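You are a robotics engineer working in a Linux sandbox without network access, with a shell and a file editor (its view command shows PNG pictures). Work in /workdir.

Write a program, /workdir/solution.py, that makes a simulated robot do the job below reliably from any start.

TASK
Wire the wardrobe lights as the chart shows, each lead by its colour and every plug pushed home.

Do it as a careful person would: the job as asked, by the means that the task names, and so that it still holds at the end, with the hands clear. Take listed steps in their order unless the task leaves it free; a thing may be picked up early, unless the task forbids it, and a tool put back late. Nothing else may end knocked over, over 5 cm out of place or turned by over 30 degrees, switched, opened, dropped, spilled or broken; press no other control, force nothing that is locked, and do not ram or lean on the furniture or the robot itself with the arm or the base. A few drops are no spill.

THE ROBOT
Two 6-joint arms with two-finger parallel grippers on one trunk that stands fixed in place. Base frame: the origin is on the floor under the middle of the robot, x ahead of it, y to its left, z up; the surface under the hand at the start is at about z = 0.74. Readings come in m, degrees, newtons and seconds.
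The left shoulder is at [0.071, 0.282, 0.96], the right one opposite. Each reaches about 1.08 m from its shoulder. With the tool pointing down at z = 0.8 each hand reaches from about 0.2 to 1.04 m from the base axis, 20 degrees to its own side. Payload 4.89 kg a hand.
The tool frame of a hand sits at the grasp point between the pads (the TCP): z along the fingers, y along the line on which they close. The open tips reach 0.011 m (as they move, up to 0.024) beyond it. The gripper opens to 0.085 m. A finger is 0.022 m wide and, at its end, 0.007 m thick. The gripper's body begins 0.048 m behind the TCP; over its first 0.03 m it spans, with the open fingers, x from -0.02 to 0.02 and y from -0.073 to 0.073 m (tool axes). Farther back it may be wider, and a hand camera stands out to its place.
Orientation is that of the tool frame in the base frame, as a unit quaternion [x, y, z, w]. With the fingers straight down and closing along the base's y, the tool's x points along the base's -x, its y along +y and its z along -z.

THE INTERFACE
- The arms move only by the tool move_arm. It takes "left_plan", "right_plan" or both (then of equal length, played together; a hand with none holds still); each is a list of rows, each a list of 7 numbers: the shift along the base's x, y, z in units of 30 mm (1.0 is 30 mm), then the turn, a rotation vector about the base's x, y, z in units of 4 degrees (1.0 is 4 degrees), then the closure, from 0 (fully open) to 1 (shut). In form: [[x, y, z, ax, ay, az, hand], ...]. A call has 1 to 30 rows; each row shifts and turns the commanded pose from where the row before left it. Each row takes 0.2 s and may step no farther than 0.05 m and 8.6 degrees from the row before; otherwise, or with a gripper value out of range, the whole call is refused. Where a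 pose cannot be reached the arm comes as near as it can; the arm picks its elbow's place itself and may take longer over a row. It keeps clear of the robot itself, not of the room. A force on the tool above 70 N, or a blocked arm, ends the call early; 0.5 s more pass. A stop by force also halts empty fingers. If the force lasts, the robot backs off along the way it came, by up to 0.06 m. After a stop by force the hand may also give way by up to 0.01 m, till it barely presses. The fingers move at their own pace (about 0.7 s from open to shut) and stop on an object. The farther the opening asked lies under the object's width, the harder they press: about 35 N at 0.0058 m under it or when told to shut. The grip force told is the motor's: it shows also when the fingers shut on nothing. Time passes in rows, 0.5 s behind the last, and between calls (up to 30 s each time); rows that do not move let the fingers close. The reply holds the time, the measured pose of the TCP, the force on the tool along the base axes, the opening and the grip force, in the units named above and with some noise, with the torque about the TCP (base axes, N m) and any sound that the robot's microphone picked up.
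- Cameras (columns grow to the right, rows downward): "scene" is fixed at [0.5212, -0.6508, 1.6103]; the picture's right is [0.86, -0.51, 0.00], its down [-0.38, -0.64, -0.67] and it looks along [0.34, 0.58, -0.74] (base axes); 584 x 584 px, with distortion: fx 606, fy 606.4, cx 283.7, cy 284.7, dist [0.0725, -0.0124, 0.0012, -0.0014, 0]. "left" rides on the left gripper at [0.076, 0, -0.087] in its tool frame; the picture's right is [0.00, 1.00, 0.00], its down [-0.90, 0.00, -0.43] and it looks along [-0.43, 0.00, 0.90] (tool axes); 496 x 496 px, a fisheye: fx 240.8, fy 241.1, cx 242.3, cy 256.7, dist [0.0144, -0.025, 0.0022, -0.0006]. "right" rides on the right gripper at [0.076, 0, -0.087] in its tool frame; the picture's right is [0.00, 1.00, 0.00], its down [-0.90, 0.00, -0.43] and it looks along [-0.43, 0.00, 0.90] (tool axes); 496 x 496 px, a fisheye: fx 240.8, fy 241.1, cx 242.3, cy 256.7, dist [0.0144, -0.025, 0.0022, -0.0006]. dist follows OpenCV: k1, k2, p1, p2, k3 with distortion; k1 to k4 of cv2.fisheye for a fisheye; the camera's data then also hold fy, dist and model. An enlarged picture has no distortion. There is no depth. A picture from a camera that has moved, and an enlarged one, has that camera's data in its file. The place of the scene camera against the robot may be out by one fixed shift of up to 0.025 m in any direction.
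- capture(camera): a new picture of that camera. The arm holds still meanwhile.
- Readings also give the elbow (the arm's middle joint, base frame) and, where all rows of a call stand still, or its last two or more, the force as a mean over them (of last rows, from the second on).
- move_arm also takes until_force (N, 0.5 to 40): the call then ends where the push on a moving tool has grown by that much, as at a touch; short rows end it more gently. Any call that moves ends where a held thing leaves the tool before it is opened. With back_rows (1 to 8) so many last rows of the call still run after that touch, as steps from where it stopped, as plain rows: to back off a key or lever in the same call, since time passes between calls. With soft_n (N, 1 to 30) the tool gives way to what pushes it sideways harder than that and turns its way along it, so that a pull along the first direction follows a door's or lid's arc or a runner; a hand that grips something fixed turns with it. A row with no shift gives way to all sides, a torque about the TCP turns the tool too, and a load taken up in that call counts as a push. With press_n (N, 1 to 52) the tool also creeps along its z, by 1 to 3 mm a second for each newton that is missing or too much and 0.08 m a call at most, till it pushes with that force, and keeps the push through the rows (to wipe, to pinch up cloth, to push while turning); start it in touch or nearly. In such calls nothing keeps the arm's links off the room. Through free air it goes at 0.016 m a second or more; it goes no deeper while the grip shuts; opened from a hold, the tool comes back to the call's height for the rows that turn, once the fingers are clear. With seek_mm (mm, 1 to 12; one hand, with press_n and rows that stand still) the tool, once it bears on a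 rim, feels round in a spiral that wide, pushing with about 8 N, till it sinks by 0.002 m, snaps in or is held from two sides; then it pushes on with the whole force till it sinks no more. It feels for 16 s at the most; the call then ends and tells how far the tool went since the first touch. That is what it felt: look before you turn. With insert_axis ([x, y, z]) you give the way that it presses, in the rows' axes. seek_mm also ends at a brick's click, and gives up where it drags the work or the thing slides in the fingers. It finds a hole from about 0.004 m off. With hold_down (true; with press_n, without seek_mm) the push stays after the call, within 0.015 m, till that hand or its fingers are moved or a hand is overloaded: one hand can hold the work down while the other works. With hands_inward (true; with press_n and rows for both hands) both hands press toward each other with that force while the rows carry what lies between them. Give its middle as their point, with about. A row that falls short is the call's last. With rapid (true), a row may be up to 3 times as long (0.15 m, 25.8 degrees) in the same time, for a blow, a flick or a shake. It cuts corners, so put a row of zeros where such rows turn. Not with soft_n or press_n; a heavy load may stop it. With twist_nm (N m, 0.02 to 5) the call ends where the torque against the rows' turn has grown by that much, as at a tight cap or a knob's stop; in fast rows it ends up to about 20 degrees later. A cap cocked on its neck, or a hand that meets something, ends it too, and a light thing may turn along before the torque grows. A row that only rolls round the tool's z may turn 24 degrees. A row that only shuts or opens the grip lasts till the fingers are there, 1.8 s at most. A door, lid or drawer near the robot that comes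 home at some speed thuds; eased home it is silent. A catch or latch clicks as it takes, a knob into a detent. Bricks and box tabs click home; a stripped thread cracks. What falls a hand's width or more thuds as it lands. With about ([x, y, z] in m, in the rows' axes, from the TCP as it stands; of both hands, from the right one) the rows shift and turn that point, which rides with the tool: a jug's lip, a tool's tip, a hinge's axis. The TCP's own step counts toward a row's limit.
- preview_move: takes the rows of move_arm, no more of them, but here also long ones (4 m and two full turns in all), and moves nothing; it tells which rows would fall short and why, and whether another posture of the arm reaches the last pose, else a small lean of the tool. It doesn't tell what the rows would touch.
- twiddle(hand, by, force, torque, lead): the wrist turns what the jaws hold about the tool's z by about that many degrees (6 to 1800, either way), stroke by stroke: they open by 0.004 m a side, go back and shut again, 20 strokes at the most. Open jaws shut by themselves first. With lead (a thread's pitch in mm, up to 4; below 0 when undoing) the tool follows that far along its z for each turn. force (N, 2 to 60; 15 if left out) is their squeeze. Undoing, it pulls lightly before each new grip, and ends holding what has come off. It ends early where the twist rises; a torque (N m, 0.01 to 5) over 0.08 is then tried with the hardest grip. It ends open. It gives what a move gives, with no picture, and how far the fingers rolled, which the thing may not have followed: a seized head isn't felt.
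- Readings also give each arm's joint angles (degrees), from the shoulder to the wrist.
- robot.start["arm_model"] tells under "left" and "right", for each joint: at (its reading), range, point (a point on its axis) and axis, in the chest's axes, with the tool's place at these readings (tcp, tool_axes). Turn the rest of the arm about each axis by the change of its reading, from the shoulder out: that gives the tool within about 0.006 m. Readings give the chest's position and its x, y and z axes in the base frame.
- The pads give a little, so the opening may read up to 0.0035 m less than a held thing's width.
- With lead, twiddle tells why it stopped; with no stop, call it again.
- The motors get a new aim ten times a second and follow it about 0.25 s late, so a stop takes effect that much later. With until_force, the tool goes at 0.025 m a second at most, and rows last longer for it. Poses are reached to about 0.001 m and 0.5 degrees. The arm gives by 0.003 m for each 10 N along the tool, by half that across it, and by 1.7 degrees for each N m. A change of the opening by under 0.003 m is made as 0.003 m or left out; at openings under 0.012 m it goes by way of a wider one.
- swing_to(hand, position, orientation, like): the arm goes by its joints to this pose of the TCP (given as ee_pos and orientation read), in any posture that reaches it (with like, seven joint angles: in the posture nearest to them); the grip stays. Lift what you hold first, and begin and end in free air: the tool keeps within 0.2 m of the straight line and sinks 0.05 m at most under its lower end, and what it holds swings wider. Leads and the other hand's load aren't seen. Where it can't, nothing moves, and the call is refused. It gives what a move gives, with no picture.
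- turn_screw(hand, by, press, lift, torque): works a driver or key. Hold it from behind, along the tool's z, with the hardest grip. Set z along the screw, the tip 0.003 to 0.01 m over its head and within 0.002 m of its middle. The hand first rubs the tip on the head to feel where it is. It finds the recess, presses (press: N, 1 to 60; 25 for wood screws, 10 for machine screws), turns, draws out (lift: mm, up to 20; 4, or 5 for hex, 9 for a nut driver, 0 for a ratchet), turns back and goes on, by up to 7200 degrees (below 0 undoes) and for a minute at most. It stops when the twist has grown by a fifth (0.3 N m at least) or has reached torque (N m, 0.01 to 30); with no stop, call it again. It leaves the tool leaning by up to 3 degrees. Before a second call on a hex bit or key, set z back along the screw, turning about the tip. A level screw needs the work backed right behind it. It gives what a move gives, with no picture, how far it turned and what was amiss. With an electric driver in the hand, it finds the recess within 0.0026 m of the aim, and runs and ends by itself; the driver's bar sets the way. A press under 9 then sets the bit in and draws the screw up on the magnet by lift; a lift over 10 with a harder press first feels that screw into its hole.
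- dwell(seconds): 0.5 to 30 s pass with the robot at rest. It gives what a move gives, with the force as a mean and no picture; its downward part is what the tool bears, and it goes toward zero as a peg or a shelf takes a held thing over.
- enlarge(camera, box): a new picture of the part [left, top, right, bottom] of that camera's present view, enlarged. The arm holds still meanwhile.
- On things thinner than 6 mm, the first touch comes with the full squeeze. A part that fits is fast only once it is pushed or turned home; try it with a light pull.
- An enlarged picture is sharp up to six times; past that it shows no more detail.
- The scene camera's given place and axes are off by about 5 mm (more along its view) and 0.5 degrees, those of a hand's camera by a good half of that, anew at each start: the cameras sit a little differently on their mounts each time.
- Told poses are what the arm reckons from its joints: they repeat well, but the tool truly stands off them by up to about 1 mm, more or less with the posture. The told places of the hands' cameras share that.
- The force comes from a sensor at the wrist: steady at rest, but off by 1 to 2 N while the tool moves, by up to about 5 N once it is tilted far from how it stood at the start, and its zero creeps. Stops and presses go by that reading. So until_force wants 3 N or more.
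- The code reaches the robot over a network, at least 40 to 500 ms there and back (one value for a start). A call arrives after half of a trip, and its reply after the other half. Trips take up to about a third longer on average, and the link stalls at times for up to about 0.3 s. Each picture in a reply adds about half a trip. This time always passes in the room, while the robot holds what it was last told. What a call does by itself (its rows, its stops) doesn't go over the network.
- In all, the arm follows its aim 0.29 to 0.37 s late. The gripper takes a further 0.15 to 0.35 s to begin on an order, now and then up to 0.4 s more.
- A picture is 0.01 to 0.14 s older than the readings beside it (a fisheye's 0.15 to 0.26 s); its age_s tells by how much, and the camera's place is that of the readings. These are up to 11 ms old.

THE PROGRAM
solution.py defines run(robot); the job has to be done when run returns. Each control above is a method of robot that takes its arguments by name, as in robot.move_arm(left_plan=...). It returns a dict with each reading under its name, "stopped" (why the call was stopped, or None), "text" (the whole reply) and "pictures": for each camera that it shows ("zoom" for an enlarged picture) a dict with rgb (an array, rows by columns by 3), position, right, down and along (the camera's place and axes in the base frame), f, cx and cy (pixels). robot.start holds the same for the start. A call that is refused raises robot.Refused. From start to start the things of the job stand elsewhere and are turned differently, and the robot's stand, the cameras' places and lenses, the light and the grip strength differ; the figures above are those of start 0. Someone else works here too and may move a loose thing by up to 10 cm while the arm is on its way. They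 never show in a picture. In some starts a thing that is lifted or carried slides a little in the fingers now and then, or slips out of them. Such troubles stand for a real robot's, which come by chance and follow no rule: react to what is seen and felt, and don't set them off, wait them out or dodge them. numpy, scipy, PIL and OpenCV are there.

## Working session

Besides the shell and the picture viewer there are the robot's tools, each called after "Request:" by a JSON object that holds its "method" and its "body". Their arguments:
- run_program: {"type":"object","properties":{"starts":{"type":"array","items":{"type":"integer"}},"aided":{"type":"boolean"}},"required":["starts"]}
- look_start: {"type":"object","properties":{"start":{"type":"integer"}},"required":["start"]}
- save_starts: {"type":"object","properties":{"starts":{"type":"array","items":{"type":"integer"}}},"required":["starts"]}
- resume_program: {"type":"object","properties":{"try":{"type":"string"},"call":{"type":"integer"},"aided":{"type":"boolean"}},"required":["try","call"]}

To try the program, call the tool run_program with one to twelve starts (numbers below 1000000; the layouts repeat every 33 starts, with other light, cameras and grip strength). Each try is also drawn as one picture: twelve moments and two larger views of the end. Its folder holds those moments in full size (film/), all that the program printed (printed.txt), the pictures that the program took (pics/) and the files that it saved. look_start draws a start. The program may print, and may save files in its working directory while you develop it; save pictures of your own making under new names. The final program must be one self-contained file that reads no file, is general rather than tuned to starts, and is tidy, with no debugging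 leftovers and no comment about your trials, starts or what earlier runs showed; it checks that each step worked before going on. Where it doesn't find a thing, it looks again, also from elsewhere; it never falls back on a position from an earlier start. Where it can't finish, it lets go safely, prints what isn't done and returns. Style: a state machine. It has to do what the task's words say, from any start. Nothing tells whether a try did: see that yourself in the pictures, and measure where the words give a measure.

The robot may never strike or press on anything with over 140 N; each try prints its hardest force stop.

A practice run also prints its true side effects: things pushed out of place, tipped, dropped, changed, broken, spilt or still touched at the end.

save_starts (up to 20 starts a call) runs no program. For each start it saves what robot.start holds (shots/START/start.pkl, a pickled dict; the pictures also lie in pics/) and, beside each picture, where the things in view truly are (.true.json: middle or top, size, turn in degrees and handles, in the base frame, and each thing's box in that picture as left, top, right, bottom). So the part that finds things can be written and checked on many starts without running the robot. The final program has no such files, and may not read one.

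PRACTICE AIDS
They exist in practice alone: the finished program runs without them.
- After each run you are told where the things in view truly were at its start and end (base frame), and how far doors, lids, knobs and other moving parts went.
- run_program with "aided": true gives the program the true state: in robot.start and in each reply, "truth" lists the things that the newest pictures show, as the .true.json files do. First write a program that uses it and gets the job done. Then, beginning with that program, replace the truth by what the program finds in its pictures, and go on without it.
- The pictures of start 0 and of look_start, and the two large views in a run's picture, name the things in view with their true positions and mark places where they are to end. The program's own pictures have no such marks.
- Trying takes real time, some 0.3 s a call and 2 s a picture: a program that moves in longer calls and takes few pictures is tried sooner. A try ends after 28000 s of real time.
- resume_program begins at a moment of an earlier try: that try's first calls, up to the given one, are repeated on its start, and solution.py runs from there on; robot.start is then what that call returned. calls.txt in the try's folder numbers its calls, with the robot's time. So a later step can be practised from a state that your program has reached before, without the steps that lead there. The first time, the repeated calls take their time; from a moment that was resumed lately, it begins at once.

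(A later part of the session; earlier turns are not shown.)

View /workdir/my/gap_1088.png

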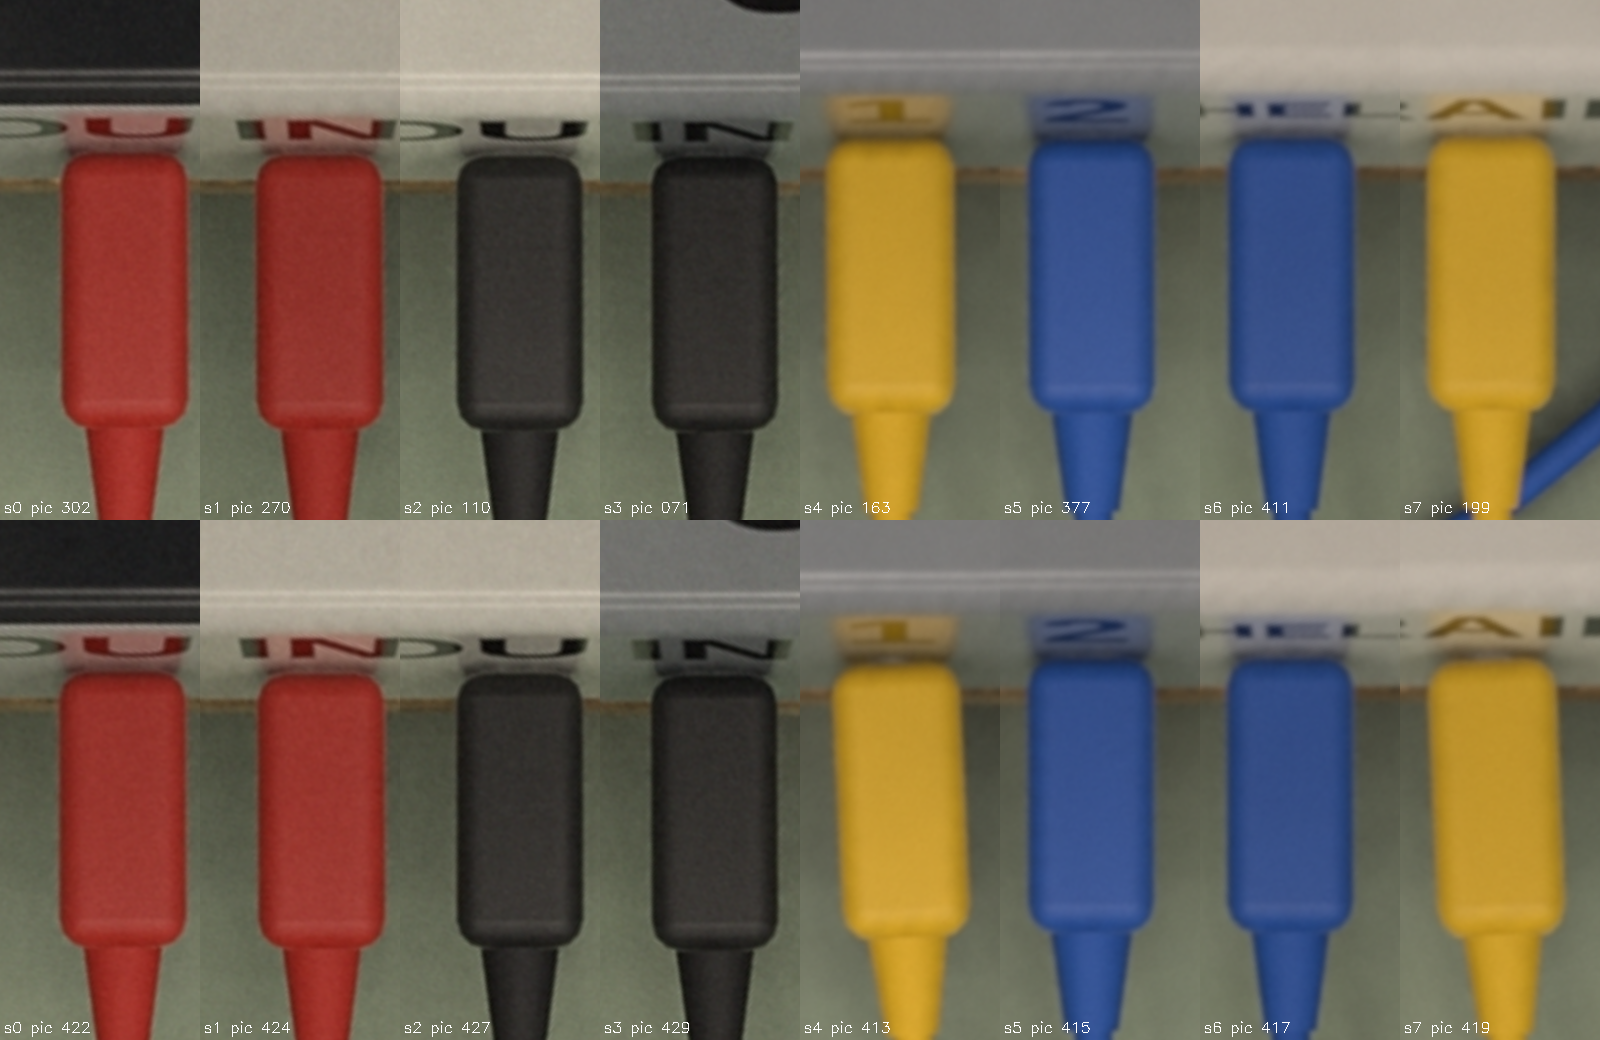

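View /workdir/my/ends_021.png

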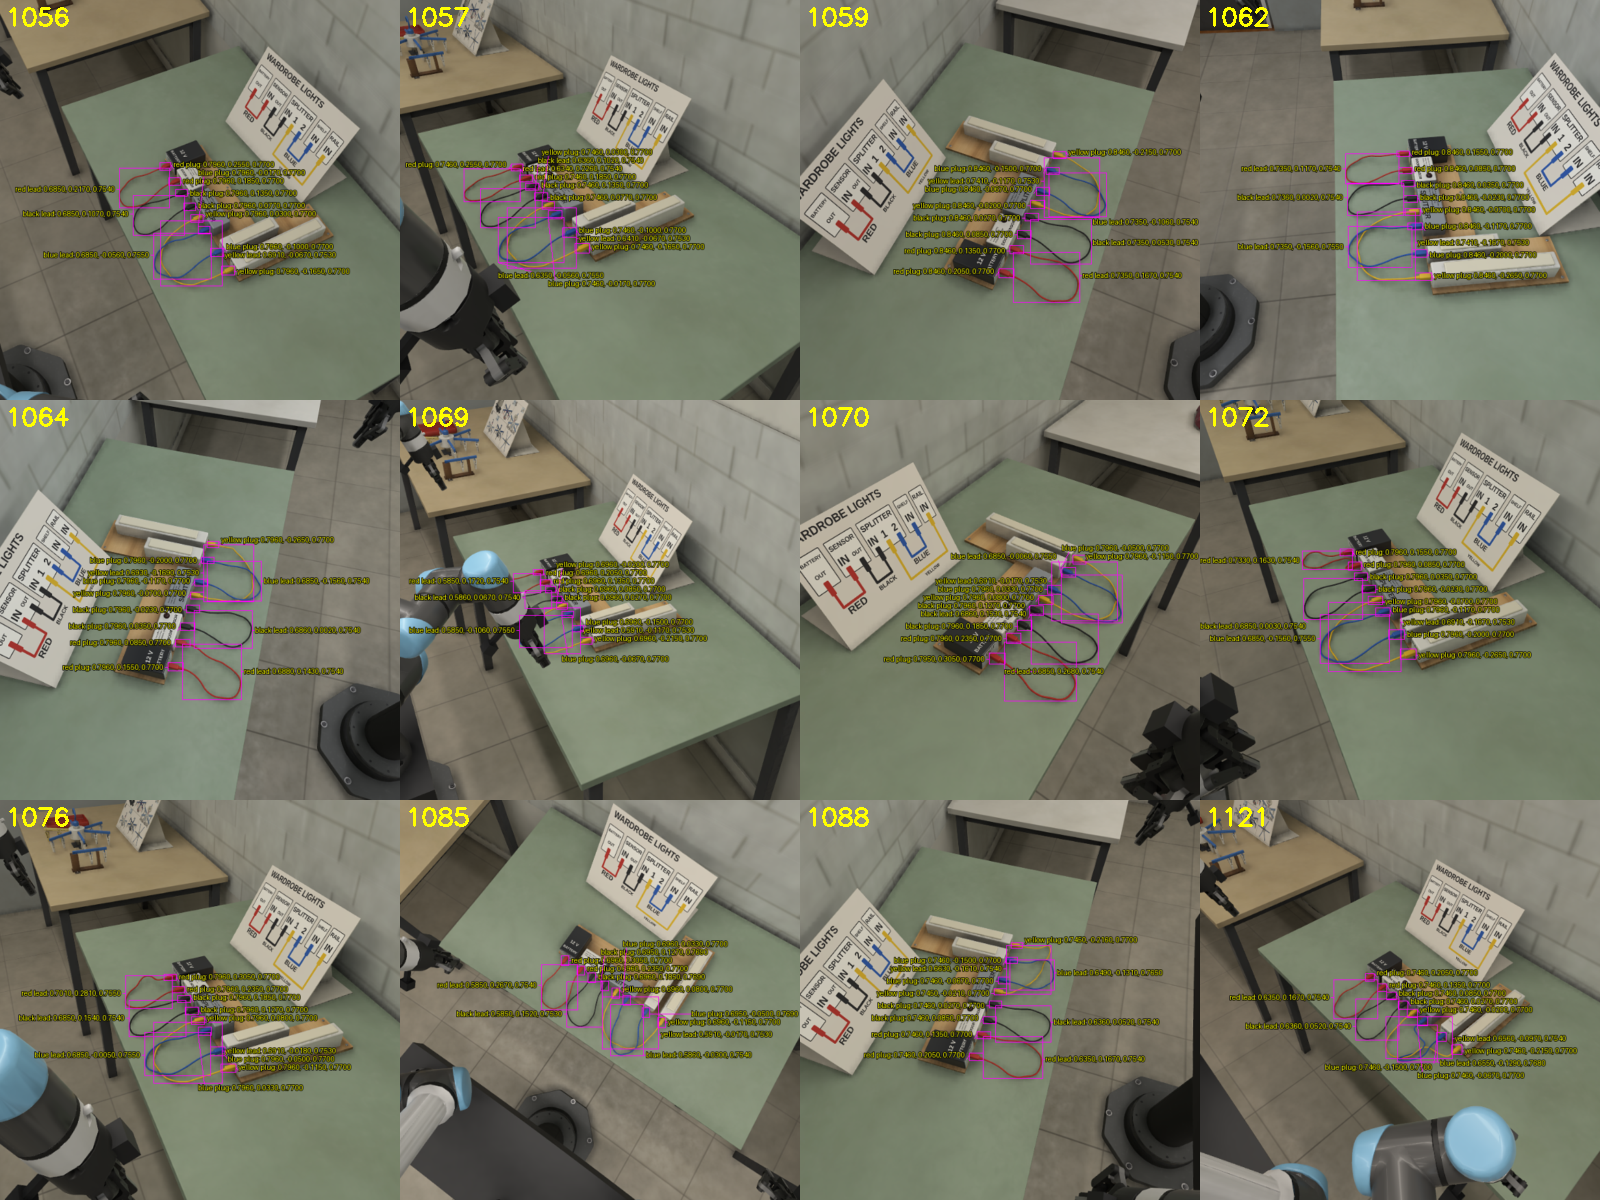

